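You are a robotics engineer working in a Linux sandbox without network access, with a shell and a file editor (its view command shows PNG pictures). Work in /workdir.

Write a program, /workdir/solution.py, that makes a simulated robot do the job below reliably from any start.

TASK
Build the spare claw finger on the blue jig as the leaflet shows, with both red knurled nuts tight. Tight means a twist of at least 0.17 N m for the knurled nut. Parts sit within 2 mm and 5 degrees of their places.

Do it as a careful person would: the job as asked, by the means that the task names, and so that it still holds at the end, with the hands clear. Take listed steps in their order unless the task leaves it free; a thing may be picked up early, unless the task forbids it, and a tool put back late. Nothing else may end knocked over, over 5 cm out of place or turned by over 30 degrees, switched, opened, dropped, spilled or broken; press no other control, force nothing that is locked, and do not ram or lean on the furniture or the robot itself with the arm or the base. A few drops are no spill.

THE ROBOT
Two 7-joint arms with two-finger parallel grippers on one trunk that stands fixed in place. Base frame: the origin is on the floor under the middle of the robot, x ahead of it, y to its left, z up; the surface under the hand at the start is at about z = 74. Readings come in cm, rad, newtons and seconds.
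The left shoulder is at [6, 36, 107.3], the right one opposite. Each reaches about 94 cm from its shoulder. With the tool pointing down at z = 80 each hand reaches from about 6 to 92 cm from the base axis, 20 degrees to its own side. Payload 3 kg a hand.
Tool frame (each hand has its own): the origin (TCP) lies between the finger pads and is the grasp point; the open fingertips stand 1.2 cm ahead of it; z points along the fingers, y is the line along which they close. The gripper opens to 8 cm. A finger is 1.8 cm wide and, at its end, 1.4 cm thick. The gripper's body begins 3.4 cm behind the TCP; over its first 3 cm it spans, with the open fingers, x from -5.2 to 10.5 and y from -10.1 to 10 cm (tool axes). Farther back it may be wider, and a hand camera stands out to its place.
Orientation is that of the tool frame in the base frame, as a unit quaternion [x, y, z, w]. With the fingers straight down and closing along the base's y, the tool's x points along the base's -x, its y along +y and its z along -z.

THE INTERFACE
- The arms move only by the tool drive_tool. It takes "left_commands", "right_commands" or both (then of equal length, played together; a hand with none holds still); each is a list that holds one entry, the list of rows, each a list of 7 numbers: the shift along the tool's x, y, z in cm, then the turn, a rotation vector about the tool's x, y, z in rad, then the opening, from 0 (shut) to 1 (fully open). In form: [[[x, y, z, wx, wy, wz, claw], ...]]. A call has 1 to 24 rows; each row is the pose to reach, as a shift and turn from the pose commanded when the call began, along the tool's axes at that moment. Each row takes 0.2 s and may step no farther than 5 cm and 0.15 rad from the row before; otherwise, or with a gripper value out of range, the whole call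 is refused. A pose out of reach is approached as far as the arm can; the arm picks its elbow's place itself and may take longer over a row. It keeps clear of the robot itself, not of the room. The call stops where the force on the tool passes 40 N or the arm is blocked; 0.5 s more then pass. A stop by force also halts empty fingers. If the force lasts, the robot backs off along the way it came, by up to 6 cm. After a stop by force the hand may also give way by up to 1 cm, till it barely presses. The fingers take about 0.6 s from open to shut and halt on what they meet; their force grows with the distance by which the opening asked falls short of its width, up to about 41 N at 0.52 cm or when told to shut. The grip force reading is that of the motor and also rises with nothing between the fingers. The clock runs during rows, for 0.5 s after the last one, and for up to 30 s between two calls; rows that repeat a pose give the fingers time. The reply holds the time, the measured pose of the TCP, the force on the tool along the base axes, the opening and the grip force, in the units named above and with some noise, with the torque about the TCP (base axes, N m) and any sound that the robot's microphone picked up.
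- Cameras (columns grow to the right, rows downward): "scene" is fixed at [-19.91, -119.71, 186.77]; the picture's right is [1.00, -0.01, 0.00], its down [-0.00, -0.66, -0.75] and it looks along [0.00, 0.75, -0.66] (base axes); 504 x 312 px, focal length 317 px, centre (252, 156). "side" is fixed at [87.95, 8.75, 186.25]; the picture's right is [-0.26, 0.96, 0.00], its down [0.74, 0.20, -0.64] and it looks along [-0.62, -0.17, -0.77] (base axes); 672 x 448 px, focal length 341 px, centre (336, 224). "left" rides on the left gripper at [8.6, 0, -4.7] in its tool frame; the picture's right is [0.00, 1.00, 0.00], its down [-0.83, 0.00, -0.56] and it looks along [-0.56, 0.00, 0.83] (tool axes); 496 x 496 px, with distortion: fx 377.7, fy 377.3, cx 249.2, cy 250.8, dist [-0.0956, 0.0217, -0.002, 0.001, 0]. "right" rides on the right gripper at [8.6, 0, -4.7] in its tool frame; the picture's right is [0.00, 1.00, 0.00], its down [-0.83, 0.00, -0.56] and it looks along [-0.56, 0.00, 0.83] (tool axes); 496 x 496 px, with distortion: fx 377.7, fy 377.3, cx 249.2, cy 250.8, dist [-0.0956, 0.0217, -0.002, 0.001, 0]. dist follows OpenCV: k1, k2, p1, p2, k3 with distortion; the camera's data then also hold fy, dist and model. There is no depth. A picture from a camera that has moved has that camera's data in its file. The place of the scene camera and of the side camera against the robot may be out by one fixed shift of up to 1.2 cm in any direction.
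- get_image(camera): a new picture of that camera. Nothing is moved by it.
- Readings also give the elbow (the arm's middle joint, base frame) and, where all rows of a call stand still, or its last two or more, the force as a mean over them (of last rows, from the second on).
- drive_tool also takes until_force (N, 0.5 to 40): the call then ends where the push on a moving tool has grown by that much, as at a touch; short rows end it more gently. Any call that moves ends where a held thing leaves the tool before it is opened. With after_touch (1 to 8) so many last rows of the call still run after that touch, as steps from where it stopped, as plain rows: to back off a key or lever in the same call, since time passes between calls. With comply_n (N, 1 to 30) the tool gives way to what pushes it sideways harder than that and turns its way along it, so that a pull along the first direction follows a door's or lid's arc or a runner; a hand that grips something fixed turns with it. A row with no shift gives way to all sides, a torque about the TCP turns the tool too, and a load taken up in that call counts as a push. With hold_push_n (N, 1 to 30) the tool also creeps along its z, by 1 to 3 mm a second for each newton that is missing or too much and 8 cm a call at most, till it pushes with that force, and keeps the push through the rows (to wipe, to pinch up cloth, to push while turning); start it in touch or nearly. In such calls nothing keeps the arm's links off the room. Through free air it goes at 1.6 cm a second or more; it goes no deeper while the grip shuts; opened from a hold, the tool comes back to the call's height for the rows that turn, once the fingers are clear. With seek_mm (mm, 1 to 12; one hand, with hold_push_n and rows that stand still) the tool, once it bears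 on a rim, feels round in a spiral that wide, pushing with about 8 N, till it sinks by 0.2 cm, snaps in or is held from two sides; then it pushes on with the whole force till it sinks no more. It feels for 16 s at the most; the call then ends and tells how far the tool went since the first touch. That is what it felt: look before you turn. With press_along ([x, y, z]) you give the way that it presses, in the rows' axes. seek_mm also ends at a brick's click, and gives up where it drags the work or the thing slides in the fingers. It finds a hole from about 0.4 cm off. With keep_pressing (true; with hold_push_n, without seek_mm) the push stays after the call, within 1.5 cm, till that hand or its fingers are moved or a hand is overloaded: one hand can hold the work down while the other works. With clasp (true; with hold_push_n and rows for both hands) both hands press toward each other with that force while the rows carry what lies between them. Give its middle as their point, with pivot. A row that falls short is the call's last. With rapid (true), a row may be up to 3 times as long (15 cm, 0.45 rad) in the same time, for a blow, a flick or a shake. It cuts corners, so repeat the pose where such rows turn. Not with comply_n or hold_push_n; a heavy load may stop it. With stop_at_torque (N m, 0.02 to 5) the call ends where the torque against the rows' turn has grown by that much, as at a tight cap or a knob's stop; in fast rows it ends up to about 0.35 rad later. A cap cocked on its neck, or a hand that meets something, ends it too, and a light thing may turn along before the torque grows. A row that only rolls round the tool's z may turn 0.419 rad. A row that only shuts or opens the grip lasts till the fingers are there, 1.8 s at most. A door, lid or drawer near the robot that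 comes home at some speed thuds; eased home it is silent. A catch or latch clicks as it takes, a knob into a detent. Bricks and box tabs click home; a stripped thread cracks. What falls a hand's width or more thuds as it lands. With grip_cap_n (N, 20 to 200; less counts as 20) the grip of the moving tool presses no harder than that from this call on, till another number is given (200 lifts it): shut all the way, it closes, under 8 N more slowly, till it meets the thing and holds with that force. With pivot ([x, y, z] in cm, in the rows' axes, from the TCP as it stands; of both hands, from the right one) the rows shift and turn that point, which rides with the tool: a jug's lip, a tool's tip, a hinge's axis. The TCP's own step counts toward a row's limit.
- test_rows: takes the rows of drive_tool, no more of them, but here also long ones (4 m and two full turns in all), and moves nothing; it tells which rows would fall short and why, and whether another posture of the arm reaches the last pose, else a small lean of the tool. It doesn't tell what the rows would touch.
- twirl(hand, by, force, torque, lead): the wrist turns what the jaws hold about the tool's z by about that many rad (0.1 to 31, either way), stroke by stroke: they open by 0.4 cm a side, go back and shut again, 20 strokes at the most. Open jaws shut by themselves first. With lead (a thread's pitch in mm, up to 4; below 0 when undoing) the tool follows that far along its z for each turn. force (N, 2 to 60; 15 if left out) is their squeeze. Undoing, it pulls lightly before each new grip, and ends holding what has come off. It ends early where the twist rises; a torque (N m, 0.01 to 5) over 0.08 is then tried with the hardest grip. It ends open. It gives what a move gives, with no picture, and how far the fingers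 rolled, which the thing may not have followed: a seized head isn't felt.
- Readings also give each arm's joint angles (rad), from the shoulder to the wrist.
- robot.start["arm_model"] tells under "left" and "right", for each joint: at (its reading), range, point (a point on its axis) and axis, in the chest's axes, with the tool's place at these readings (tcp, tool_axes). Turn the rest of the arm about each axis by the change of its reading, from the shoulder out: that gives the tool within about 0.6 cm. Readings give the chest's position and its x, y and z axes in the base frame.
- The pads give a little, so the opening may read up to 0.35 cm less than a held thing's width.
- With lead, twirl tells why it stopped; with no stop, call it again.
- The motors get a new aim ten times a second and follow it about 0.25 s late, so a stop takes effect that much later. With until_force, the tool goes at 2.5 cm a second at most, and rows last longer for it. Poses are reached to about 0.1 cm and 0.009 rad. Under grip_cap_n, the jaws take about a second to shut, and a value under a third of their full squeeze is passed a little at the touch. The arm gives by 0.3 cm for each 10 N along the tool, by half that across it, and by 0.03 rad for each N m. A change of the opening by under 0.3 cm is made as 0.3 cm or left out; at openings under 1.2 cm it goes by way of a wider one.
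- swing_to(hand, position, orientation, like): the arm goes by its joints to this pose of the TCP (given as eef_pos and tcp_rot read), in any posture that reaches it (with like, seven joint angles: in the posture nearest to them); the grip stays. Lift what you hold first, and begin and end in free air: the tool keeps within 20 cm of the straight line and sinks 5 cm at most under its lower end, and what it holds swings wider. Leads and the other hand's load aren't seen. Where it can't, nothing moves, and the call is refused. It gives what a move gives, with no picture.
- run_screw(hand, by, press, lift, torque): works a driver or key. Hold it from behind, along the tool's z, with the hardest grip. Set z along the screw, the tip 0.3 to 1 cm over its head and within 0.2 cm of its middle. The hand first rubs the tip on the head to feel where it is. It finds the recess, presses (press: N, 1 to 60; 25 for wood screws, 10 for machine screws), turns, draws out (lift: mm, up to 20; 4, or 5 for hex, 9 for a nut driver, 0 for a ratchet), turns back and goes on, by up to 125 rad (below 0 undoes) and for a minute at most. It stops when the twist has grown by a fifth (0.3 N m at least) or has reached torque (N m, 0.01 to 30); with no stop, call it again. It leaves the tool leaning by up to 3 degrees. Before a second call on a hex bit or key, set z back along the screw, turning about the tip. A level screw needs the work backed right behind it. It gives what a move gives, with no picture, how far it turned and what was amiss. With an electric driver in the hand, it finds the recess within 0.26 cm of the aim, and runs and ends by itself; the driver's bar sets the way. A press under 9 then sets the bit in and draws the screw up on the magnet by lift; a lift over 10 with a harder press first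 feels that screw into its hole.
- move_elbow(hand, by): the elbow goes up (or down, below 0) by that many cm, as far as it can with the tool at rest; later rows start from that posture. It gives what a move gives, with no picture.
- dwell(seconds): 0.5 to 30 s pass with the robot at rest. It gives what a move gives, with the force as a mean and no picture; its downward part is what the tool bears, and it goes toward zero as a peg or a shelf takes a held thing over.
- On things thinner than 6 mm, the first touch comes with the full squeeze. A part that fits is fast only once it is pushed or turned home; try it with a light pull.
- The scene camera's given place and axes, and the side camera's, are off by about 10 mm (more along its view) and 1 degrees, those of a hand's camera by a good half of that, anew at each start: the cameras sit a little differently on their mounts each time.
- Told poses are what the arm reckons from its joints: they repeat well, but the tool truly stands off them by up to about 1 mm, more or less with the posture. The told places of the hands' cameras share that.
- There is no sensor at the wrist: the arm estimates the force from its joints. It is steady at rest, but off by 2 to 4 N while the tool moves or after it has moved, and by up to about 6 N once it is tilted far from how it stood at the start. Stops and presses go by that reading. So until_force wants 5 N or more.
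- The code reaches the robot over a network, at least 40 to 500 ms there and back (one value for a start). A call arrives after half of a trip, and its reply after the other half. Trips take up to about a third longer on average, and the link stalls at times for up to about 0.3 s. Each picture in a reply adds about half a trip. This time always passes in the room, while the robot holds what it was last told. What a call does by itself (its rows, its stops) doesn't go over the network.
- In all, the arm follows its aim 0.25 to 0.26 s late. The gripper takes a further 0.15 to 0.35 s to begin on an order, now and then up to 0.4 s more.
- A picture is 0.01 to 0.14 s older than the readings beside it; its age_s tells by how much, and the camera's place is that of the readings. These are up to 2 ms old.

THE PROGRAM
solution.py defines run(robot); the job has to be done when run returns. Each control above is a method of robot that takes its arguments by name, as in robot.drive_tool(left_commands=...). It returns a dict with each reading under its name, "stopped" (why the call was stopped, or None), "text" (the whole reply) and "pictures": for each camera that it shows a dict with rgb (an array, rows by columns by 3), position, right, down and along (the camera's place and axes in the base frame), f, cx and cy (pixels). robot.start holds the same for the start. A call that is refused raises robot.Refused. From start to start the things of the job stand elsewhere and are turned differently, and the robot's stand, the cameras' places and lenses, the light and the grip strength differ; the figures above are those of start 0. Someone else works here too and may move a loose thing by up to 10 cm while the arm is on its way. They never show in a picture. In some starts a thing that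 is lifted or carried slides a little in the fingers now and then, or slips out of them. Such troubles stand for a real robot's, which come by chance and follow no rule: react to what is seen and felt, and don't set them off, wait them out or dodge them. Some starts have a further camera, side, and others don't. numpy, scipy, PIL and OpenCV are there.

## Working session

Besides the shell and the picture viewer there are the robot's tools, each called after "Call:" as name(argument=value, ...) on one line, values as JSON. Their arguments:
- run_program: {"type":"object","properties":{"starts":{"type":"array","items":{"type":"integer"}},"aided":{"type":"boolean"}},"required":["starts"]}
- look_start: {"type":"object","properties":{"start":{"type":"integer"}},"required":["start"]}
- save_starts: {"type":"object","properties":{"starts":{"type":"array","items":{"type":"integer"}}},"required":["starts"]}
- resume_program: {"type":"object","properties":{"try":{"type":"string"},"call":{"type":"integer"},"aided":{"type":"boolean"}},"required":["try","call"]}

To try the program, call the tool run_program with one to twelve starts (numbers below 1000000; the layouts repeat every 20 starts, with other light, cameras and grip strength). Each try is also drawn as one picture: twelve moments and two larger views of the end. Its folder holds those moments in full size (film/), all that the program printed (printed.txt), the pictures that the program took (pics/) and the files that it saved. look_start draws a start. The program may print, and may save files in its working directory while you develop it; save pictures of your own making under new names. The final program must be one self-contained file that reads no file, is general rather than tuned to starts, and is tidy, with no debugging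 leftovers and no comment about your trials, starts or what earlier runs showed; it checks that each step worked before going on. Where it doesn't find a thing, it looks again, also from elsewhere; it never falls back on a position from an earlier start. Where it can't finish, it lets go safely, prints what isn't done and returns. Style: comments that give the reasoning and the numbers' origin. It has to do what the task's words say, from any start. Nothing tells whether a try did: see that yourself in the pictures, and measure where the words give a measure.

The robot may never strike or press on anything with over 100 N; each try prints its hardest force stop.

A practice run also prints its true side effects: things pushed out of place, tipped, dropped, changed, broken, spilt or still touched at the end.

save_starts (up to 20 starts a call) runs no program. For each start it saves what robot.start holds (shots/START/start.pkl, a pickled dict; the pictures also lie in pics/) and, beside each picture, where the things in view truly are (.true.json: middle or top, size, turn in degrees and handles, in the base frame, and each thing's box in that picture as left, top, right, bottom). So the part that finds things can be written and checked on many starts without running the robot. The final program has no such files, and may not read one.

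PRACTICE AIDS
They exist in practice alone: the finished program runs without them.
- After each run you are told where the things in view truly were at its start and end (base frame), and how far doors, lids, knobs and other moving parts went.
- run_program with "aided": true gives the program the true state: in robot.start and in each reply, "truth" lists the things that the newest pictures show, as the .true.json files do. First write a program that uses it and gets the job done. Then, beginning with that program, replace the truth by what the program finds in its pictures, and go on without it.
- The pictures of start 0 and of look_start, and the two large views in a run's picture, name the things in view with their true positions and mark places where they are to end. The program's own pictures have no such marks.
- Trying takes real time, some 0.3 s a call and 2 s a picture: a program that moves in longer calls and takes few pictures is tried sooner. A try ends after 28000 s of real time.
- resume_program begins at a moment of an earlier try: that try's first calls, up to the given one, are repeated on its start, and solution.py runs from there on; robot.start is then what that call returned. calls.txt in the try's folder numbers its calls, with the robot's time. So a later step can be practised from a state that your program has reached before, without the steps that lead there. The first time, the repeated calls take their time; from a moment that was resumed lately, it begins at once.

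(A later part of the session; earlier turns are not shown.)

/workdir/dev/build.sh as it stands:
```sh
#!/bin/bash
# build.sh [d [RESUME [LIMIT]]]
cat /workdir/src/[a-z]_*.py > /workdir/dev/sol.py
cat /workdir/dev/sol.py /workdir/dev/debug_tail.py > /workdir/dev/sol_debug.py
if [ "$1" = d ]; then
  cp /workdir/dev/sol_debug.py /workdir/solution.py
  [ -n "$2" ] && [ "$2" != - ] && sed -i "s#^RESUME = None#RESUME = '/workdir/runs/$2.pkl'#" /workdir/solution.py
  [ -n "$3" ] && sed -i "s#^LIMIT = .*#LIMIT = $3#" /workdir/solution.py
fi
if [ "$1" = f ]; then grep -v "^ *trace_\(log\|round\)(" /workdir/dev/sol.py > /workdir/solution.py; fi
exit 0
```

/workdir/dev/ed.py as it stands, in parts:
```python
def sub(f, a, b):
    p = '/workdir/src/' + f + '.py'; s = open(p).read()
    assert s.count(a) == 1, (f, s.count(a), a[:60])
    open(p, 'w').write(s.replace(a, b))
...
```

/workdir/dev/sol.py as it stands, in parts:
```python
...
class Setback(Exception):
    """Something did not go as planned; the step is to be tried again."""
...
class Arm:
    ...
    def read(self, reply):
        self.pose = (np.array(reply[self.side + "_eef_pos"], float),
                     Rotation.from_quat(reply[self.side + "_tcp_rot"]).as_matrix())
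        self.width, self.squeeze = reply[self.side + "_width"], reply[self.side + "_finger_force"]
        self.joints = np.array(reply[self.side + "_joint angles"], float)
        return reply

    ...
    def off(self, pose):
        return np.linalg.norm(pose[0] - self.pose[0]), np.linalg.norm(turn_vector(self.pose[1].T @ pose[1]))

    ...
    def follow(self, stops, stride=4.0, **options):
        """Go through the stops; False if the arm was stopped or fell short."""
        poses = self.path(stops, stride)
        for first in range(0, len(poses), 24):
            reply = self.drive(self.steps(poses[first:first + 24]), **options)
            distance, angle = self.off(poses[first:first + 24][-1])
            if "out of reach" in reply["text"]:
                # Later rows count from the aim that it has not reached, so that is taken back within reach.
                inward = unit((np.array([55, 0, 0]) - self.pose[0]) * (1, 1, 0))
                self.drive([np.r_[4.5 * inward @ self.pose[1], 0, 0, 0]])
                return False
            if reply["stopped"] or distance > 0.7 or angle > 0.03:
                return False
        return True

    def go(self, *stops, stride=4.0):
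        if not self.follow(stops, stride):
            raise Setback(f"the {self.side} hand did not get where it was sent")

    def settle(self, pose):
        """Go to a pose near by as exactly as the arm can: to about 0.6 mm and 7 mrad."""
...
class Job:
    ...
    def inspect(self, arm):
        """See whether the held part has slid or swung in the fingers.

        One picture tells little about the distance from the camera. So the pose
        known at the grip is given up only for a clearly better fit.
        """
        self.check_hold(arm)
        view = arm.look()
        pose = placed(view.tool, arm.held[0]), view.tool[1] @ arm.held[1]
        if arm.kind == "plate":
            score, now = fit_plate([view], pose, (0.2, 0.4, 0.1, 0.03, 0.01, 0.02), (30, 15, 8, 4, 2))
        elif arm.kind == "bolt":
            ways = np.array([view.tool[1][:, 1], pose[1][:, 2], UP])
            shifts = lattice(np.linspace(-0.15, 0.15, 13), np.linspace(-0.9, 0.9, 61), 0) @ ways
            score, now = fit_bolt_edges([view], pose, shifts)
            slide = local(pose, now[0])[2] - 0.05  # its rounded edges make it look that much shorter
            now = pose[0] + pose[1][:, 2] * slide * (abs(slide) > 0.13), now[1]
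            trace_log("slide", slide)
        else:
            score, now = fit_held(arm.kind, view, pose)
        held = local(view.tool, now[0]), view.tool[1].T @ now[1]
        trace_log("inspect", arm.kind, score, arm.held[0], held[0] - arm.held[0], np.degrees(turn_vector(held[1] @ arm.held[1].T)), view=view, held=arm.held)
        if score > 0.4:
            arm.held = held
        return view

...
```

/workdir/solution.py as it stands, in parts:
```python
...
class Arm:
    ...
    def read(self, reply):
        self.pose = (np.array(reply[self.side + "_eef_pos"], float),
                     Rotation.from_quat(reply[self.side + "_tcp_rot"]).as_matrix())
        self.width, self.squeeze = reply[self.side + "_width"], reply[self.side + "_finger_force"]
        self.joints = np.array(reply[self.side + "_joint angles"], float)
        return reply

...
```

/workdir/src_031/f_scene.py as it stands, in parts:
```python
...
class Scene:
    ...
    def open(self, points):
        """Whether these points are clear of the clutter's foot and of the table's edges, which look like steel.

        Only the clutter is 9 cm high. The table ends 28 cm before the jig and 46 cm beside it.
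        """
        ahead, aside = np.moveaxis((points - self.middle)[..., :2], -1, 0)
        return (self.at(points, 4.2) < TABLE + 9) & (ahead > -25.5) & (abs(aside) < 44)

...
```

```bash
cd /workdir/dev; python - <<'E'
from ed import *
sub('i_job', '''        """See whether the held part has slid or swung in the fingers.

        One picture tells little about the distance from the camera. So the pose
        known at the grip is given up only for a clearly better fit.
        """
''', '''        """See whether the held part has slid or swung in the fingers. Returns the picture."""
''')
sub('g_arm', '''            distance, angle = self.off(poses[first:first + 24][-1])
''', '''            distance, angle = self.off(poses[first:first + 24][-1])
''')
sub('g_arm', '''        if not self.follow(stops, stride):
            raise Setback(f"the {self.side} hand did not get where it was sent")
''', '''        if not self.follow(stops, stride):
            raise Setback(f"the {self.side} hand did not get where it was sent"
                          + (f" ({self.stopped})" if self.stopped else ""))
''')
sub('g_arm', '''        self.joints = np.array(reply[self.side + "_joint angles"], float)
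''', '''        self.joints, self.stopped = np.array(reply[self.side + "_joint angles"], float), reply.get("stopped")
''')
E
cat ../src/a_head.py ../src/b_view.py ../src/c_maps.py
```

```text
"""Builds the spare claw finger on its jig, in the leaflet's order.

The hand cameras are first calibrated on the jig. Then the work goes in rounds:
find the next part, grip it, see how it sits in the fingers, lower it by touch,
and count it only once it is seen in its place. A part that lies or is upside
down is first stood up, by way of the left hand if need be. Whatever fails is a
Setback, after which the hands are freed and the table is looked over again.
The right hand handles the small parts, the left one the plates.
"""
from collections import Counter, namedtuple
from contextlib import suppress
from itertools import product

import cv2
import numpy as np
from scipy.spatial.transform import Rotation

# ---------------------------------------------------------------------------
# Geometry. Lengths are in cm, angles in rad. A pose is (position, rotation).
# ---------------------------------------------------------------------------
UP = np.array([0.0, 0.0, 1.0])
DOWN = np.diag([-1.0, 1.0, -1.0])  # the tool with its fingers straight down
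TABLE = 74.0

# A hand camera's nominal place in its tool frame (columns: right, down, along).
CAMERA_AT = np.array([8.6, 0.0, -4.73])
CAMERA_AXES = np.array([[0, 1, 0], [-0.827, 0, -0.562], [-0.562, 0, 0.827]]).T

# The jig, measured in hand-camera pictures. Its frame lies on the table under
# its middle, with y along its length. Outlines run clockwise seen from above.
JIG_TOP = 1.0
JIG_BLUE = np.array([(-4.485, -10.98), (-4.485, 10.98), (4.485, 10.98), (4.485, -10.98)])
JIG_YELLOW = np.array([
    (-3.33, -7.293), (-2.956, -5.584), (0.192, -5.584), (0.007, 4.307),
    (-3.63, 7.527), (-3.176, 10.0), (-1.124, 10.234), (2.62, 6.495),
    (2.406, 4.416), (2.41, -8.271), (1.497, -9.414), (0.141, -9.412)])
POST_TOP = 2.4
SOCKETS = np.array([(0.8, -7.6), (1.0, 5.7)])
ROLLER_POST, BUSHING_POST = np.array([(-1.6, -6.9), (-1.8, 8.5)])
POSTS = list(zip((*SOCKETS, ROLLER_POST, BUSHING_POST), (1.0, 1.0, 0.8, 0.8)))  # each with its radius

# A plate, in the frame that the jig has when the plate lies on it, with z = 0 on its upper face.
PLATE = np.array([
    (-3.1, -7.2), (-2.8, -5.8), (0.4, -5.8), (0.2, 4.4), (-3.4, 7.6), (-3.0, 9.8),
    (-1.2, 10.0), (2.4, 6.4), (2.2, 4.4), (2.2, -8.2), (1.4, -9.2), (0.2, -9.2)])
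PLATE_THICK = 0.4


def box(x0, x1, y0, y1):
    return np.array([(x0, y0), (x0, y1), (x1, y1), (x1, y0)], float)


# The board on and round which the small parts lie, with its two pale blocks and two pegs.
BOARD, BOARD_TOP = box(-9.1, 9.1, -9.1, 9.1), 1.1
BLOCKS, BLOCK_TOP = [box(-1.7, 1.7, -2.7, 8.3), box(4.3, 7.3, -2.7, 8.3)], 1.7
PEGS, PEG_TOP = np.array([(0, -5.6), (5.8, -5.6)]), 2.3


def turn(vector):
    return Rotation.from_rotvec(vector).as_matrix()


def turn_vector(rotation):
    return Rotation.from_matrix(rotation).as_rotvec()


def yawed(angle):
    return turn(UP * angle)


def unit(vector):
    return vector / (np.linalg.norm(vector, axis=-1, keepdims=True) + 1e-12)


def lifted(xy, z):
    xy = np.asarray(xy, float)
    return np.concatenate([xy, np.full(xy.shape[:-1] + (1,), z)], -1)


def lattice(xs, ys, zs):
    return np.stack(np.meshgrid(xs, ys, zs), -1).reshape(-1, 3)


def placed(pose, points):
    """Points given in the pose's frame, in the frame that the pose is given in."""
    return np.asarray(points) @ pose[1].T + pose[0]


def local(pose, points):
    return (np.asarray(points) - pose[0]) @ pose[1]


def nudged(pose, step):
    """The pose after a shift (step[:3]) and a turn (step[3:]) in its own axes."""
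    return pose[0] + pose[1] @ step[:3], pose[1] @ turn(step[3:6])


def rim(polygon, z, spacing=0.3):
    """Points along a clockwise polygon, clear of its corners, and their outward normals."""
    points, normals = [], []
    for a, b in zip(polygon, np.roll(polygon, -1, 0)):
        length = np.linalg.norm(b - a)
        along = (b - a) / length
        for s in np.linspace(0.25, length - 0.25, max(2, int(length / spacing))):
            points.append(a + s * along)
            normals.append((-along[1], along[0]))
    return lifted(points, z), lifted(normals, 0)


# ---------------------------------------------------------------------------
# Pictures
# ---------------------------------------------------------------------------
class View:
    """A hand-camera picture with the pose of the camera and of the tool."""

    def __init__(self, picture, mount, opening):
        self.rgb = picture["rgb"].astype(np.float32)
        self.focal = np.array([picture["f"], picture.get("fy", picture["f"])])
        self.centre = np.array([picture["cx"], picture["cy"]])
        self.dist = np.array(picture.get("dist", np.zeros(5)), float)
        axes = np.array([picture["right"], picture["down"], picture["along"]]).T
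        self.told = np.array(picture["position"], float), turn(turn_vector(axes))
        tool_axes = self.told[1] @ turn(turn_vector(CAMERA_AXES)).T
        self.tool = self.told[0] - tool_axes @ CAMERA_AT, tool_axes
        self.pose = nudged(self.told, mount)
        self.opening = opening
        self.maps = {}

    def project(self, points, pose=None):
        q = local(pose or self.pose, points)
        depth = np.maximum(q[..., 2], 0.1)
        x, y = q[..., 0] / depth, q[..., 1] / depth
        k1, k2, p1, p2 = self.dist[:4]
        r2 = np.minimum(x * x + y * y, 2)  # the lens model holds only near the picture
        radial = 1 + k1 * r2 + k2 * r2 * r2
        bent = np.stack([x * radial + 2 * p1 * x * y + p2 * (r2 + 2 * x * x),
                         y * radial + 2 * p2 * x * y + p1 * (r2 + 2 * y * y)], -1)
        return bent * self.focal + self.centre

    def rays(self, pixels):
        """Unit directions, in the base frame, in which these pixels look."""
        xy = ((np.asarray(pixels, float) - self.centre) / self.focal).reshape(-1, 1, 2)
        xy = cv2.undistortPoints(xy, np.eye(3), self.dist).reshape(-1, 2)
        return unit(lifted(xy, 1) @ self.pose[1].T)

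    def on_plane(self, pixels, z):
        rays = self.rays(pixels)
        return self.pose[0] + rays * ((z - self.pose[0][2]) / np.minimum(rays[:, 2:], -0.02))

    def __getitem__(self, name):
        if name not in self.maps:
            self.maps[name] = MAPS[name](self).astype(np.float32)
        return self.maps[name]


def sample(image, pixels, outside=None):
    """Bilinear samples of an image at an array of pixel places."""
    grid = np.asarray(pixels, np.float32)
    if grid.size == 0:
        return np.zeros(grid.shape[:-1])
    flat = grid.reshape(-1, grid.shape[-2], 2)
    border = cv2.BORDER_REPLICATE if outside is None else cv2.BORDER_CONSTANT
    values = cv2.remap(image, flat, None, cv2.INTER_LINEAR, borderMode=border, borderValue=outside or 0)
    return values.reshape(grid.shape[:-1] + image.shape[2:])


def trace(view, name, points, normals, reach, least, along=None):
    """Where the map `name` falls off fastest near a model's edge points.

    Returns which points have such an edge, its pixels and its normals in the picture.
    """
    pixels = view.project(points)
    tangent = view.project(points + 0.01 * (np.cross(UP, normals) if along is None else along)) - pixels
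    across = unit(tangent[:, ::-1] * (1, -1))
    across *= np.sign(((view.project(points + 0.01 * normals) - pixels) * across).sum(1))[:, None]
    steps = np.arange(-reach - 2, reach + 2.1, 0.5)
    line = pixels[:, None] + across[:, None] * steps[:, None]
    profile = sample(view[name], line)
    fall, steps = profile[:, :-2] - profile[:, 2:], steps[1:-1]
    best = fall[:, 3:-3].argmax(1) + 3
    height = fall[np.arange(len(fall)), best]
    weight = np.clip(fall - 0.25 * height[:, None], 0, None) * (abs(steps - steps[best, None]) <= 2)
    found = pixels + across * ((weight @ steps) / (weight.sum(1) + 1e-9))[:, None]
    return (height > least) & (sample(view["clear"], found, 0) > 0.99), found, across


def finger_pieces(opening):
    """Corners of the convex pieces of both fingers in the tool frame.

    The pad is 1.8 wide, 1.4 thick at its end and rounded there; behind it the
    finger slants outward to the gripper's body.
    """
    tip = [(0.5, 0, 1.4, 1.2), (0.9, 0, 1.4, 0.8), (0.9, 0, 1.6, -0.7)]
    shank = [(0.95, 0.9, 1.8, -0.7), (1.05, 1.3, 2.7, -3.0), (1.05, 1.3, 2.7, -3.6)]
    return [np.array([(sx * x, side * (opening / 2 + y), z)
                      for x, inner, outer, z in piece for y in (inner, outer) for sx in (-1, 1)])
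            for side in (-1, 1) for piece in (tip, shank)]


def clear_map(view, margin=3):
    """1 where the picture shows the room, 0 at its border and on the own fingers."""
    clear = np.zeros(view.rgb.shape[:2], np.uint8)
    clear[3:-3, 3:-3] = 1
    for piece in finger_pieces(view.opening):
        hull = cv2.convexHull(view.project(placed(view.tool, piece)).round().astype(np.int32))
        cv2.fillConvexPoly(clear, hull, 0)
        cv2.polylines(clear, [hull], True, 0, 2 * margin)
    return clear


def blue_map(view):
    red, _, blue = view.rgb.transpose(2, 0, 1)
    return blue - red


def yellow_map(view):
    red, green, blue = view.rgb.transpose(2, 0, 1)
    return (red + green) / 2 - blue


def jig_map(view):
    """+1 on the jig's blue, -1 on its yellow, 0 elsewhere."""
    red, green, blue = cv2.blur(view.rgb, (3, 3)).transpose(2, 0, 1) + 4
    return 1.0 * ((blue > 1.3 * red) & (blue > 1.1 * green)) - ((blue < 0.4 * green) & (green > 0.7 * red))


def ramp(values, low, high):
    return np.clip((values - low) / (high - low), 0, 1)


def tone_map(view):
    """Per pixel: greyness, hue and brightness.

    Table and boards are all of wood, whose blue-to-red ratio lies on one line
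    over brightness. Greyness is the height above that line, so it does not
    depend on the light or the camera's cast. Hue is 0 for red, 1 for yellow.
    """
    red, green, blue = cv2.GaussianBlur(view.rgb, (0, 0), 0.6).transpose(2, 0, 1) + 6
    ratio, hue = blue / red, (green - blue) / np.maximum(red - blue, 4)
    wood = (view["clear"] > 0) & (ratio > 0.25) & (ratio < 0.8) & (hue > 0.35) & (red > 50)
    # Two made-up points on the usual line keep the fit sound where little wood shows.
    line = np.polyfit(np.r_[red[wood][::7], [60, 220] * 50], np.r_[ratio[wood][::7], [0.42, 0.66] * 50], 1)
    return np.dstack([ratio - np.polyval(line, red), hue, np.maximum(red - 0.6 * blue, 0.45 * blue)])


def vivid_map(low, high):
    def vivid(view):
        grey, hue, bright = view["tone"].transpose(2, 0, 1)
        return (ramp(grey, -0.08, -0.2) * ramp(hue, low - 0.04, low + 0.04)
                * ramp(hue, high + 0.04, high - 0.04) * ramp(bright, 22, 38))
    return vivid


def nut_map(view):
    """Red, but for the bore: a spot much darker than the red that encloses it."""
    red = vivid_map(-0.3, 0.16)(view)
    bright = red * view["tone"][..., 2]
    around = cv2.morphologyEx(bright, cv2.MORPH_CLOSE, cv2.getStructuringElement(cv2.MORPH_ELLIPSE, (25, 25)))
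    return red * ramp(view["tone"][..., 2] / (around + 1), 0.5, 0.7)


def near_blue(view, size):
    return cv2.dilate(np.uint8((view["tone"][..., 0] > 0.9) & (view["tone"][..., 2] > 25)), np.ones((size, size))) > 0


def brass_map(view):
    """Glints, and yellow that may be the jig's, tell nothing."""
    grey, hue, _ = view["tone"].transpose(2, 0, 1)
    unsure = (near_blue(view, 61) & (hue > 0.75) & (grey < 0)) | ((view.rgb[..., 1] > 240) & (hue > 0.75))
    return np.where(unsure, np.nan, vivid_map(0.33, 1.0)(view))


def steel_map(view):
    grey, _, bright = view["tone"].transpose(2, 0, 1)
    # Against the light the table has a grey sheen. Where the jig's blue blurs into wood, a grey seam arises.
    sheen = cv2.medianBlur(np.uint8(1000 * np.clip(grey, 0, 0.2)), 61) / 1000
    seam = near_blue(view, 7) & (grey < 0.9)
    return np.where(seam, np.nan, ramp(grey - sheen, 0.05, 0.2) * ramp(bright, 18, 28) * (grey < 0.9))


def dark_map(view):
    """Black, but not the jig's blue in the shade."""
    grey, _, bright = view["tone"].transpose(2, 0, 1)
    return ramp(bright - 60 * np.clip(grey, 0, 0.35), 36, 18) * ramp(cv2.blur(view["blue"], (3, 3)), 24, 12)


def brown_map(view):
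    """1 on wood that is redder than the table, -1 on other wood."""
    hue, wood = view["tone"][..., 1], 1 - view["foreign"]
    table = np.percentile(hue[wood > 0], 70) if wood.any() else 0
    return wood * (2 * ramp(table - hue, 0.05, 0.15) - 1)


def plate_map(view):
    grey, _, bright = view["tone"].transpose(2, 0, 1)
    return 100 * ramp(grey, 0.02, 0.3) * ramp(grey, 0.9, 0.6) * ramp(bright, 20, 45)


def foreign_map(view):
    """1 on all that is not wood."""
    return abs(view["tone"][..., 0]) > 0.12


def slope_map(rightward, downward):
    return lambda view: cv2.Sobel(cv2.GaussianBlur(view.rgb, (0, 0), 0.8), -1, rightward, downward) / 8


MAPS = {"clear": clear_map, "blue": blue_map, "yellow": yellow_map, "jig": jig_map, "tone": tone_map,
        "brown": brown_map, "light": lambda view: view.rgb[..., 1], "plate": plate_map, "foreign": foreign_map,
        "rightward": slope_map(1, 0), "downward": slope_map(0, 1),
        "bolt": steel_map, "spacer": dark_map, "nut": nut_map, "roller": vivid_map(0.1, 0.45), "bushing": brass_map}
```

```bash
cd /workdir/dev; cat ../src/d_jig.py ../src/f_scene.py ../src/h_grip.py | cut -c1-125 | head -c 29000
```

```text
# ---------------------------------------------------------------------------
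# Flat things: a search over the whole plane, then a fit to their edges
# ---------------------------------------------------------------------------
def summed(views, name, grid):
    """A map's sum over the views at these points, and the number of views that show each."""
    total, count = 0, 0
    for view in views:
        pixels = view.project(grid)
        seen = sample(view["clear"], pixels, 0) * (local(view.pose, grid)[..., 2] > 1)
        total, count = total + seen * sample(view[name], pixels), count + seen
    return total, count


def from_above(views, name, middle, half, z, cell):
    """The mean of a map over the views, on a level square at height z; rows run along x."""
    ticks = np.arange(-half, half + cell / 2, cell)
    grid = lifted(np.stack(np.meshgrid(ticks, ticks, indexing="ij"), -1) + middle[:2], z)
    total, count = summed(views, name, grid)
    return (np.zeros(grid.shape[:2]) + total / (count + 1e-3)).astype(np.float32), grid


def match(plan, grid, layers, yaws, count=1):
    """The best level poses of a pattern of (polygon, value) layers in a plan.

    Returns (score, pose) pairs; the score is 1 where the plan equals the pattern.
    """
    cell = grid[1, 0, 0] - grid[0, 0, 0]
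    half = int(max(np.linalg.norm(polygon, axis=1).max() for polygon, _ in layers) / cell) + 2
    scores = []
    for yaw in yaws:
        pattern = np.zeros((2 * half + 1,) * 2, np.float32)
        for polygon, value in layers:
            corners = (polygon @ yawed(yaw)[:2, :2].T / cell + half)[:, ::-1]
            cv2.fillPoly(pattern, [(corners * 16).round().astype(np.int32)], value, shift=4)
        scores.append(cv2.filter2D(plan, -1, pattern / (pattern ** 2).sum(), borderType=cv2.BORDER_CONSTANT))
    scores, found = np.array(scores), []
    for _ in range(count):
        k, i, j = np.unravel_index(scores.argmax(), scores.shape)
        found.append((float(scores[k, i, j]), (grid[i, j].copy(), yawed(yaws[k]))))
        scores[:, np.linalg.norm(grid - grid[i, j], axis=-1) < 3.5] = -1
    return found


def find_jig(view, middle, half, yaws):
    """The jig's rough pose from one picture, or None."""
    plan, grid = from_above([view], "jig", middle, half, TABLE + JIG_TOP, 0.4)
    score, (at, axes) = match(plan, grid, [(JIG_BLUE, 1), (JIG_YELLOW, -1)], yaws)[0]
    return (at - UP * JIG_TOP, axes) if score > 0.5 else None


def jig_edges(view, jig, reach, covered=False):
    """The jig's edges in a picture: (points in the jig's frame, pixels, normals in the picture).

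    Of the blue slab only the upper edges that face away are sharp outlines.
    `covered` leaves out the yellow outline, for when a plate lies over it.
    """
    eye = local(jig, view.pose[0])
    points, normals = rim(JIG_BLUE, JIG_TOP - 0.06)
    away = ((eye - points) * normals).sum(1) < -0.5
    outlines = [("blue", points[away], normals[away])]
    if not covered:
        points, normals = rim(JIG_YELLOW, JIG_TOP + 0.06)
        free = np.ones(len(points), bool)
        for height in np.linspace(0, POST_TOP - JIG_TOP, 5):
            passing = points + (eye - points) * height / (eye[2] - JIG_TOP)
            for post, _ in POSTS:
                free &= np.linalg.norm(passing[:, :2] - post, axis=1) > 1.2
        outlines.append(("yellow", points[free], normals[free]))
    found = []
    for name, points, normals in outlines:
        ok, pixels, across = trace(view, name, placed(jig, points), normals @ jig[1].T, reach, 8)
        found.append((points[ok], pixels[ok], across[ok]))
    return [np.concatenate(column) for column in zip(*found)]


def edge_gaps(view, camera, thing, edges):
    points, pixels, across = edges
    return ((view.project(placed(thing, points), camera) - pixels) * across).sum(1)


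def solve(gaps, spread, scales, start=0):
    """The step that closes the gaps best, each of its numbers held to its expected spread.

    One Gauss-Newton round is made for each of `scales`; gaps far above it barely count.
    """
    spread = np.asarray(spread, float)
    x, one = start / spread, np.eye(len(spread))
    for scale in scales:
        gap = gaps(x * spread)
        slope = np.stack([(gaps((x + 0.004 * e) * spread) - gap) / 0.004 for e in one])
        weighted = slope / (scale ** 2 + gap ** 2)
        x -= np.linalg.solve(weighted @ slope.T + one, weighted @ gap + x)
    return x * spread


def calibrate(views, jig):
    """The true mount of a hand camera and the jig's pose, from pictures of the jig.

    Each picture is first fitted alone. The mount and the jig then have to
    explain all fits, each up to the arm's own error of 0.5 mm and 1.5 mrad.
    """
    fits = []
    for view in views:
        seen = find_jig(view, jig[0], 14, [turn_vector(jig[1])[2] + d for d in (-0.04, 0, 0.04)])
        if seen is None:
            continue
        for reach in (14, 8, 4, 2):
            edges = jig_edges(view, seen, reach)
            seen = nudged(seen, solve(lambda x: edge_gaps(view, view.pose, nudged(seen, x), edges),
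                                      [1, 1, 1, 0.02, 0.02, 0.02], [reach / 2, reach / 6]))
        if np.sum(abs(edge_gaps(view, view.pose, seen, edges)) < 0.7) > 80:
            fits.append((view, seen, edges))
    if len(fits) < 3:
        return None

    def gaps(x):
        thing = nudged(jig, x[6:12])
        return np.concatenate([edge_gaps(view, nudged(nudged(view.told, x[:6]), own), thing, edges)
                               for (view, _, edges), own in zip(fits, x[12:].reshape(-1, 6))])

    spread = np.r_[0.5, 0.5, 0.8, [0.006] * 3, 2, 2, 0.03, 0.0005, 0.0005, 0.05,
                   ([0.02] * 3 + [0.0007] * 3) * len(fits)]
    x = solve(gaps, spread, [20, 5, 1, 0.4, 0.4])
    return x[:6], nudged(jig, x[6:12])


def track_jig(views, jig, covered):
    """The jig's pose after it may have slid a little on the table, or None if its edges are not near."""
    for reach in (12, 5, 2):
        edges = [jig_edges(view, jig, reach, covered) for view in views]

        def gaps(x):
            return np.concatenate([edge_gaps(view, view.pose, nudged(jig, x), found)
                                   for view, found in zip(views, edges)])

        step = solve(gaps, [0.2, 0.2, 1e-4, 1e-5, 1e-5, 0.01], [reach / 2, reach / 5])
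        met, jig = np.sum(abs(gaps(step)) < 1), nudged(jig, step)
    return jig if met > 25 else None


def fit_edges(views, name, outline, pose, spread, reaches, swell=0.0):
    """(share of the visible outline that is met, pose) of a flat thing with this rim.

    `swell` is how many pixels too large the map shows it.
    """
    points, normals = outline
    for reach in reaches:
        edges = []
        for view in views:
            ok, pixels, across = trace(view, name, placed(pose, points), normals @ pose[1].T, reach, 12)
            edges.append((points[ok], pixels[ok] - swell * across[ok], across[ok]))

        def gaps(x):
            return np.concatenate([edge_gaps(view, view.pose, nudged(pose, x), found)
                                   for view, found in zip(views, edges)])

        step = solve(gaps, spread, [reach / 2, reach / 5])
        met, pose = np.sum(abs(gaps(step)) < 1), nudged(pose, step)
    return met / (sum(sample(view["clear"], view.project(placed(pose, points)), 0).sum() for view in views) + 10), pose


def fit_board(views, pose, reaches):
    """The edges of the pale blocks are the board's sharpest."""
    outline = [np.concatenate(column) for column in zip(*(rim(block, BLOCK_TOP) for block in BLOCKS))]
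    return fit_edges(views, "light", outline, pose, [0.5, 0.5, 1e-4, 1e-5, 1e-5, 0.05], reaches)


def find_board(views, middle):
    """The pose of the small parts' board, or None."""
    plan, grid = from_above(views, "brown", middle, 26, TABLE + BLOCK_TOP, 0.4)
    layers = [(BOARD * 1.17, -1), (BOARD, 1)] + [(block, -1) for block in BLOCKS]
    _, (at, axes) = match(plan, grid, layers, np.radians(np.arange(0, 360, 3)))[0]
    share, pose = fit_board(views, (at - UP * BLOCK_TOP, axes), (8, 4, 2))
    return pose if share > 0.35 else None


def fit_plate(views, pose, spread=(1, 1, 1, 0.05, 0.05, 0.1), reaches=(12, 6, 3, 2)):
    return fit_edges(views, "plate", rim(PLATE, -0.06), pose, spread, reaches, 0.9)


def levelled(views, pose):
    """A plate that leans by under 3 degrees lies level, and one that is found this low lies flat on the table."""
    flat = pose[0][2] < TABLE + PLATE_THICK + 0.25
    if not flat and pose[1][2, 2] < np.cos(np.radians(3)):
        return pose
    height, yaw = TABLE + PLATE_THICK if flat else pose[0][2], np.arctan2(pose[1][1, 0], pose[1][0, 0])
    level = lifted(pose[0][:2], height), yawed(yaw)
    return fit_plate(views, level, (1, 1, 1e-5 if flat else 1, 1e-5, 1e-5, 0.1), (4, 2))[1]


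def find_plates(views, middle, half):
    """The poses of the plates near `middle`: on their rails, on the table or on the bolts."""
    found = []
    for z in (TABLE + 2.5, TABLE + 1, TABLE + 5.5):
        plan, grid = from_above(views, "plate", middle, half, z, 0.3)
        # What is grey all round the outline, such as the leaflet, scores nothing.
        layers = [(box(-4.5, 3.5, -10, 11), -0.4), (PLATE, 1)]
        for score, pose in match(plan, grid, layers, np.radians(np.arange(0, 360, 4)), 3):
            if score > 15:
                share, pose = fit_plate(views, pose)
                if share > 0.45 and all(np.linalg.norm(pose[0] - other[0]) > 1 for other in found):
                    found.append(pose)
    return found


# ---------------------------------------------------------------------------
# The table as a map of heights
# ---------------------------------------------------------------------------
class Scene:
    """How high things stand on the table, in cells of 1 mm."""
    CELL, CORNER, SHAPE = 0.1, np.array([20, -60]), (750, 1300)

    def __init__(self, jig, board=None, clutter=None):
        self.height, self.middle = np.full(self.SHAPE, TABLE, np.float32), jig[0]
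        if clutter is not None:
            self.height += clutter
        self.add(placed(jig, lifted(JIG_BLUE, JIG_TOP + 0.06)))
        for post, radius in POSTS:
            self.add(placed(jig, lifted(post + radius * CIRCLE, POST_TOP)))
        if board is not None:
            self.add(placed(board, lifted(BOARD, BOARD_TOP)))
            for block in BLOCKS:
                self.add(placed(board, lifted(block, BLOCK_TOP)))
            for peg in PEGS:
                self.add(placed(board, lifted(peg + 0.3 * CIRCLE, PEG_TOP)))

    def add(self, points, convex=True):
        """Raise the map under these points, to the highest of them."""
        cells = ((points[:, :2] - self.CORNER) / self.CELL)[:, ::-1].round().astype(np.int32)
        under = np.zeros(self.height.shape, np.uint8)
        cv2.fillPoly(under, [cv2.convexHull(cells) if convex else cells], 1)
        np.maximum(self.height, points[:, 2].max(), out=self.height, where=under > 0)
        self.grown = {}

    def at(self, points, margin=0.0):
        """The greatest height within `margin` of each point; the least, for a margin below 0."""
        if margin not in self.grown:
            size = 2 * round(abs(margin) / self.CELL) + 1
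            disc = cv2.getStructuringElement(cv2.MORPH_ELLIPSE if size < 20 else cv2.MORPH_RECT, (size, size))
            self.grown[margin] = (cv2.dilate if margin > 0 else cv2.erode)(self.height, disc)
        cells = np.clip(((points[..., :2] - self.CORNER) / self.CELL + 0.5).astype(int), 0,
                        np.array(self.height.shape) - 1)
        return self.grown[margin][cells[..., 0], cells[..., 1]]

    def room(self, points, margin):
        """How far the points could sink before one comes within `margin` of something's side or top."""
        return (points[..., 2] - self.at(points, margin)).min(-1)

    def searchable(self, points):
        """Whether these points are clear of the clutter's foot and of the table's edges, which look like steel.

        Only the clutter is 9 cm high. The table ends 28 cm before the jig and 46 cm beside it.
        """
        ahead, aside = np.moveaxis((points - self.middle)[..., :2], -1, 0)
        return (self.at(points, 4.2) < TABLE + 9) & (ahead > -25.5) & (abs(aside) < 44)

    def bears(self, corners):
        """1 if a part with these corners rests on something, less if it is sunk in it or afloat, 0 at the clutter."""
        misfit = max(-self.room(corners, -0.3), self.room(corners, 0.3), 0.2) - 0.2
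        return float(self.searchable(corners.mean(0))) / (1 + (misfit / 0.7) ** 2)

    def hides(self, view, pixels, centre):
        """Which of these pixels show something that stands before a part at `centre`."""
        hidden, eye, rays = np.zeros(len(pixels), bool), view.pose[0], view.rays(pixels)
        for z in self.at(centre) + np.arange(0.2, 2.6, 0.35):
            points = eye + rays * ((z - eye[2]) / np.minimum(rays[:, 2:], -0.02))
            hidden |= (self.at(points) > z) & ((points - centre)[:, :2] @ (eye - centre)[:2] > 0)
        return hidden


class Clutter:
    """What stands behind the work, such as the leaflet.

    That is whatever is over 4 cm wide and is not wood in any picture. Only its
    foot is seen for sure, so it is taken to rise steeply from there.
    """

    def __init__(self):
        ticks = [corner + np.arange(0, size * Scene.CELL, 0.5) for corner, size in zip(Scene.CORNER, Scene.SHAPE)]
        self.grid = lifted(np.stack(np.meshgrid(*ticks, indexing="ij"), -1), TABLE)
        self.foreign, self.seen, self.heights = 0, 1e-3, None

    def note(self, views, jig):
        foreign, seen = summed(views, "foreign", self.grid)
        self.foreign, self.seen = self.foreign + foreign, self.seen + seen
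        behind = (self.grid[..., 0] > jig[0][0] + 7) & (abs(self.grid[..., 1] - jig[0][1]) < 45)
        foot = cv2.morphologyEx(np.uint8((self.foreign / self.seen > 0.8) & behind), cv2.MORPH_CLOSE, np.ones((3, 3)))
        foot = cv2.morphologyEx(foot, cv2.MORPH_OPEN, cv2.getStructuringElement(cv2.MORPH_ELLIPSE, (9, 9)))
        # Behind its foot it hides the table, so it may go on there.
        foot = cv2.dilate(np.maximum.accumulate(foot, 0), np.ones((3, 3)))
        rise = np.minimum(foot * 1.0 + 1.5 * cv2.distanceTransform(foot, cv2.DIST_L2, 3), 30)
        self.heights = cv2.resize(rise.astype(np.float32), Scene.SHAPE[::-1])


def reveal_metal(view, jig, built):
    """Mend a picture's maps of steel and brass, which mirror the jig and so take on its colours.

    On the bare jig all counts as metal that is not of the colour that belongs there.
    Posts, built-in parts and the seams between the areas tell nothing.
    """
    blue, yellow, plate, standing = 1, 2, 3, 4
    flats = [(blue, placed(jig, rim(JIG_BLUE, JIG_TOP)[0])), (yellow, placed(jig, rim(JIG_YELLOW, JIG_TOP)[0]))]
    flats += [(plate, placed(pose, rim(PLATE, -0.2)[0])) for kind, pose in built if kind == "plate"]
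    hulls = [placed(jig, hull_points(JIG_TOP, POST_TOP, radius) + (*post, 0)) for post, radius in POSTS]
    hulls += [placed(pose, hull) for kind, pose in built if kind != "plate" for hull in part_hulls(kind)]
    areas = np.zeros(view.rgb.shape[:2], np.uint8)
    for area, points in flats:
        cv2.fillPoly(areas, [view.project(points).round().astype(np.int32)], area)
    for points in hulls:
        cv2.fillConvexPoly(areas, cv2.convexHull(view.project(points).round().astype(np.int32)), standing)
    unsure = (areas == standing) | (cv2.morphologyEx(areas, cv2.MORPH_GRADIENT, np.ones((5, 5))) > 0)
    red, _, cold = cv2.GaussianBlur(view.rgb, (0, 0), 0.8).transpose(2, 0, 1)
    warmth, hue = (red - cold) / (red + cold + 10), view["tone"][..., 1]
    for kind, area in product(("bolt", "bushing"), (blue, yellow)):
        bare = (areas == area) & (view["clear"] > 0)
        if bare.any():
            metal = ramp(warmth[bare] / (np.median(warmth[bare]) + 1e-6), 0.65, 0.35)
            if (kind, area) == ("bushing", yellow):
                metal = np.maximum(metal, ramp(np.median(hue[bare]) - hue[bare], 0.05, 0.11))
            view[kind][bare] = metal
        view[kind][unsure] = np.nan


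def likely_places(views, kind, middle, half, scene):
    """Places, best first, at which all pictures show a small spot of the part's colour."""
    ticks = np.arange(-half, half, 0.35)
    # Of a standing bolt only the thread at its tip may show.
    heights = (0.5, 1.1, 1.7, 2.3) + (3.5,) * (kind == "bolt")
    grid = lattice(ticks + middle[0], ticks + middle[1], heights).reshape(len(ticks), -1, 3)
    grid[..., 2] += scene.at(grid)
    total, count = 0, 0
    for view in views:
        scale = view.focal[0] / np.linalg.norm(view.on_plane([view.centre], TABLE)[0] - view.pose[0])
        colour = np.nan_to_num(view[kind]) * view["clear"]
        spots = cv2.GaussianBlur(colour, (0, 0), 0.5 * scale) - 1.5 * cv2.GaussianBlur(colour, (0, 0), 1.8 * scale)
        pixels = view.project(grid)
        seen = sample(view["clear"], pixels, 0)
        total, count = total + seen * np.sqrt(np.clip(sample(spots, pixels), 0, 0.3)), count + seen
    score = total / (count + 0.5) * (count > 1.5) * scene.searchable(grid)
    strong = score > 0.14
    grid, score = grid[strong], score[strong]
    while len(score) and score.max() > 0:
        best = grid[score.argmax()]
        yield np.r_[best[:2], min(best[2], scene.at(best) + 2.3)]
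        score[np.linalg.norm((grid - best) * (1, 1, 0.3), axis=1) < 1.6] = 0


# The least agreement that counts as a find. Steel mirrors the wood, so a bolt shows only in part.
ENOUGH = {"nut": 0.6, "roller": 0.6, "bushing": 0.55, "spacer": 0.55, "bolt": 0.4}


def find_parts(views, wanted, middle, half, scene, known, slack):
    """Up to wanted[kind] loose parts of each kind, as (kind, pose), none of them where a `known` one is.

    The clearest colours come first, since a roller may also pass for a bushing. `slack` lowers the demands.
    """
    parts = list(known)

    def free(centre):
        return all(np.linalg.norm(centre - pose[0]) > 1.1 for _, pose in parts)

    for kind in filter(wanted.get, ENOUGH):
        places, fits = filter(free, likely_places(views, kind, middle, half, scene)), []
        for _, centre in zip(range(2 * wanted[kind] + 12), places):
            if all(np.linalg.norm(centre - pose[0]) > 1.8 or score < ENOUGH[kind] for score, pose in fits):
                fits.append(fit_part(kind, views, centre, scene))
            if sum(score > ENOUGH[kind] + 0.2 for score, _ in fits) >= wanted[kind]:
                break
        most = len(parts) + wanted[kind]
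        for score, pose in sorted(fits, key=lambda found: -found[0]):
            if score > ENOUGH[kind] - slack and free(pose[0]) and len(parts) < most:
                parts.append((kind, pose))
    return parts[len(known):]


# ---------------------------------------------------------------------------
# Choosing a grip
# ---------------------------------------------------------------------------
# The line of closing always crosses the part's axis. A grip's pitch is the angle by which
# the part's top is turned from the palm toward the side without the camera.
WIDTH = {"bolt": 0.6, "spacer": 1.3, "roller": 2.2, "bushing": 1.6, "nut": 2.3, "plate": 1.9}
# How far a part may lean as it is let go and still come to stand, from its foot's size and its height.
MAY_LEAN = {"bolt": 8, "spacer": 15, "roller": 36, "bushing": 8, "nut": 30}
# What is done with the part next, and the cost of that.
BUILD, STAND, PASS, SHIFT = "build it in", "stand it up", "pass it over", "lay it in the open"
COST = {BUILD: 0, STAND: 3, PASS: 5, SHIFT: 10}
Grip = namedtuple("Grip", "tool width opening top then")


def corners_of(kind):
    if kind == "plate":
        return np.concatenate([lifted(PLATE, 0), rim(PLATE, -PLATE_THICK, 0.7)[0]])
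    return np.concatenate(part_hulls(kind))


def pitch_of(held):
    """0 for a part that is held by its ends, so that the hand stays upright."""
    x, y, z = held[1][:, 2]
    return np.arctan2(-x, -z) if abs(y) < 0.7 else 0.0


def holds(kind, standing):
    """Ways to hold a part: (pitch in degrees, the held point on its axis, that point's z in the tool, next, cost)."""
    lean = MAY_LEAN[kind]
    # From above, the fingertips have to end over the part's foot; a deeper grip is the firmer one.
    points = {"bolt": (1.05,), "nut": (0.35, 0.6, 0.85)}.get(kind, (0.15, 0.5, 0.9))
    for pitch in (0, 10, -10, 20, -20, 30, -30, 40, -40, 50, -50, -60, -70):
        # The hand can lean 22 degrees toward its camera and 40 away from it before it meets the table.
        if -40 - lean <= pitch <= 22 + lean:
            exact = kind in ("bolt", "nut")
            then = BUILD if (standing and pitch == 0 if exact else abs(pitch) <= 20) else STAND
            for rank, point in enumerate(points):
                yield pitch, point, 0.45, then, 0.8 * rank + abs(pitch) / 30
    for rank, z in enumerate((0.45, 0.6, 0.75, 0.9, 1.0)):
        if kind == "nut":
            for pitch in (180, 165, 195, 150, 135, 120):
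                yield pitch, 0.25, z, PASS, 0.5 * rank + abs(pitch - 180) / 60
        else:
            # From the side, the top has to stick out far enough for the other hand.
            for extra, point in enumerate((-0.45, -0.2) if kind == "bolt" else (-1.1,)):
                for pitch in (90, 102):
                    yield pitch, point, z, PASS, 0.5 * rank + extra + (pitch - 90) / 20
        for point in {"bolt": (0, 0.7, 1.4, 2.0), "nut": (0.25,)}.get(kind, (0, 0.6, -0.6, 1.1)):
            for pitch in (90, -90, 65, -65, 115, -115):
                yield pitch, point, z, SHIFT, 0.5 * rank + abs(abs(pitch) - 90) / 30


def ways_to_grip(kind, pose):
    """All grips, whatever is in their way, as (cost, tool pose, width, the part's top, what is done next)."""
    centre, axis = pose[0], pose[1][:, 2]
    for top in (axis,) if kind in ("bolt", "nut") else (axis, -axis):
        frames = [pointing(top) @ yawed(np.arctan2(top[1], top[0]) + roll) for roll in ANGLES]
        for pitch, point, z, then, cost in holds(kind, axis[2] > 0.999):
            held_so = upright_tool(0, -np.radians(pitch))
            for axes in (frame @ held_so for frame in frames):
                yield COST[then] + cost, (centre + top * point - axes[:, 2] * z, axes), WIDTH[kind], top, then
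    # What lies along an edge or in a groove can be lifted out by its ends, with the pads off its axis if need be.
    length = np.ptp(corners_of(kind)[:, 2])
    for side, roll in product((1, -1), ANGLES):
        axes = pointing(side * axis) @ yawed(roll) @ turn([np.pi / 2, 0, 0])
        for x, z in product((0, -0.6, 0.6), (0.45, 0.75, 1.0)):
            yield COST[SHIFT] + abs(x) + 4 * z, (centre - axes @ (x, 0, z), axes), length, axis, SHIFT


def grips(arm, kind, pose, scene):
    """The grips that keep clear of everything, best first."""
    found, clouds = [], {}
    for cost, tool, width, top, then in ways_to_grip(kind, pose):
        axes = tool[1]
        if axes[2, 2] > -0.7:
            continue
        # Leaning costs, sideways most; so does a long turn of the wrist to the yaw of building in.
        cost += 2 * (1 + axes[2, 2]) + 3 * abs(axes[2, 1]) + 0.15 * (1 - axes[0, 0])
        for gap, narrow in ((1.3, 0), (0.9, 0.5), (0.6, 1.5)):
            if (width, gap) not in clouds:
                clouds[width, gap] = hand_points(width + gap, width)
            points = placed(tool, clouds[width, gap])
            for margin, tight in ((0.6, 0), (0.35, 0.7), (0.2, 2), (0.1, 5)):
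                room = scene.room(points, margin)
                if room > 0.07:
                    found.append((cost + narrow + tight + 3 * max(0, 0.25 - room), clouds[width, gap],
                                  Grip(tool, width, width + gap, top, then)))
                    break
    for _, cloud, grip in sorted(found, key=lambda entry: entry[0]):
        approach = (placed(backed(grip.tool, by), cloud) for by in (1, 2.2, 3.5))
        if arm.allows(grip.tool) and all(scene.room(points, 0.2) > 0.1 for points in approach):
            yield grip


def tool_for(held, centre, yaw, lean=0.0):
    """The tool pose that puts the held part's middle at `centre`, upright but for `lean`."""
    pitch = pitch_of(held)
    axes = upright_tool(yaw, -pitch + np.sign(pitch) * lean)
    return centre - axes @ held[0], axes
```

```bash
cd /workdir/dev; ./build.sh f; python lint.py; awk 'length>120' ../solution.py | wc -l; grep -n "trace_\|open(\|pickle" ../solution.py; wc -l ../solution.py; python -c "import ast;ast.parse(open('/workdir/solution.py').read())"; cp -r ../src ../src_038; cp ../solution.py ../src_038/solution_038.txt
```

```text
0
1992 ../solution.py
```

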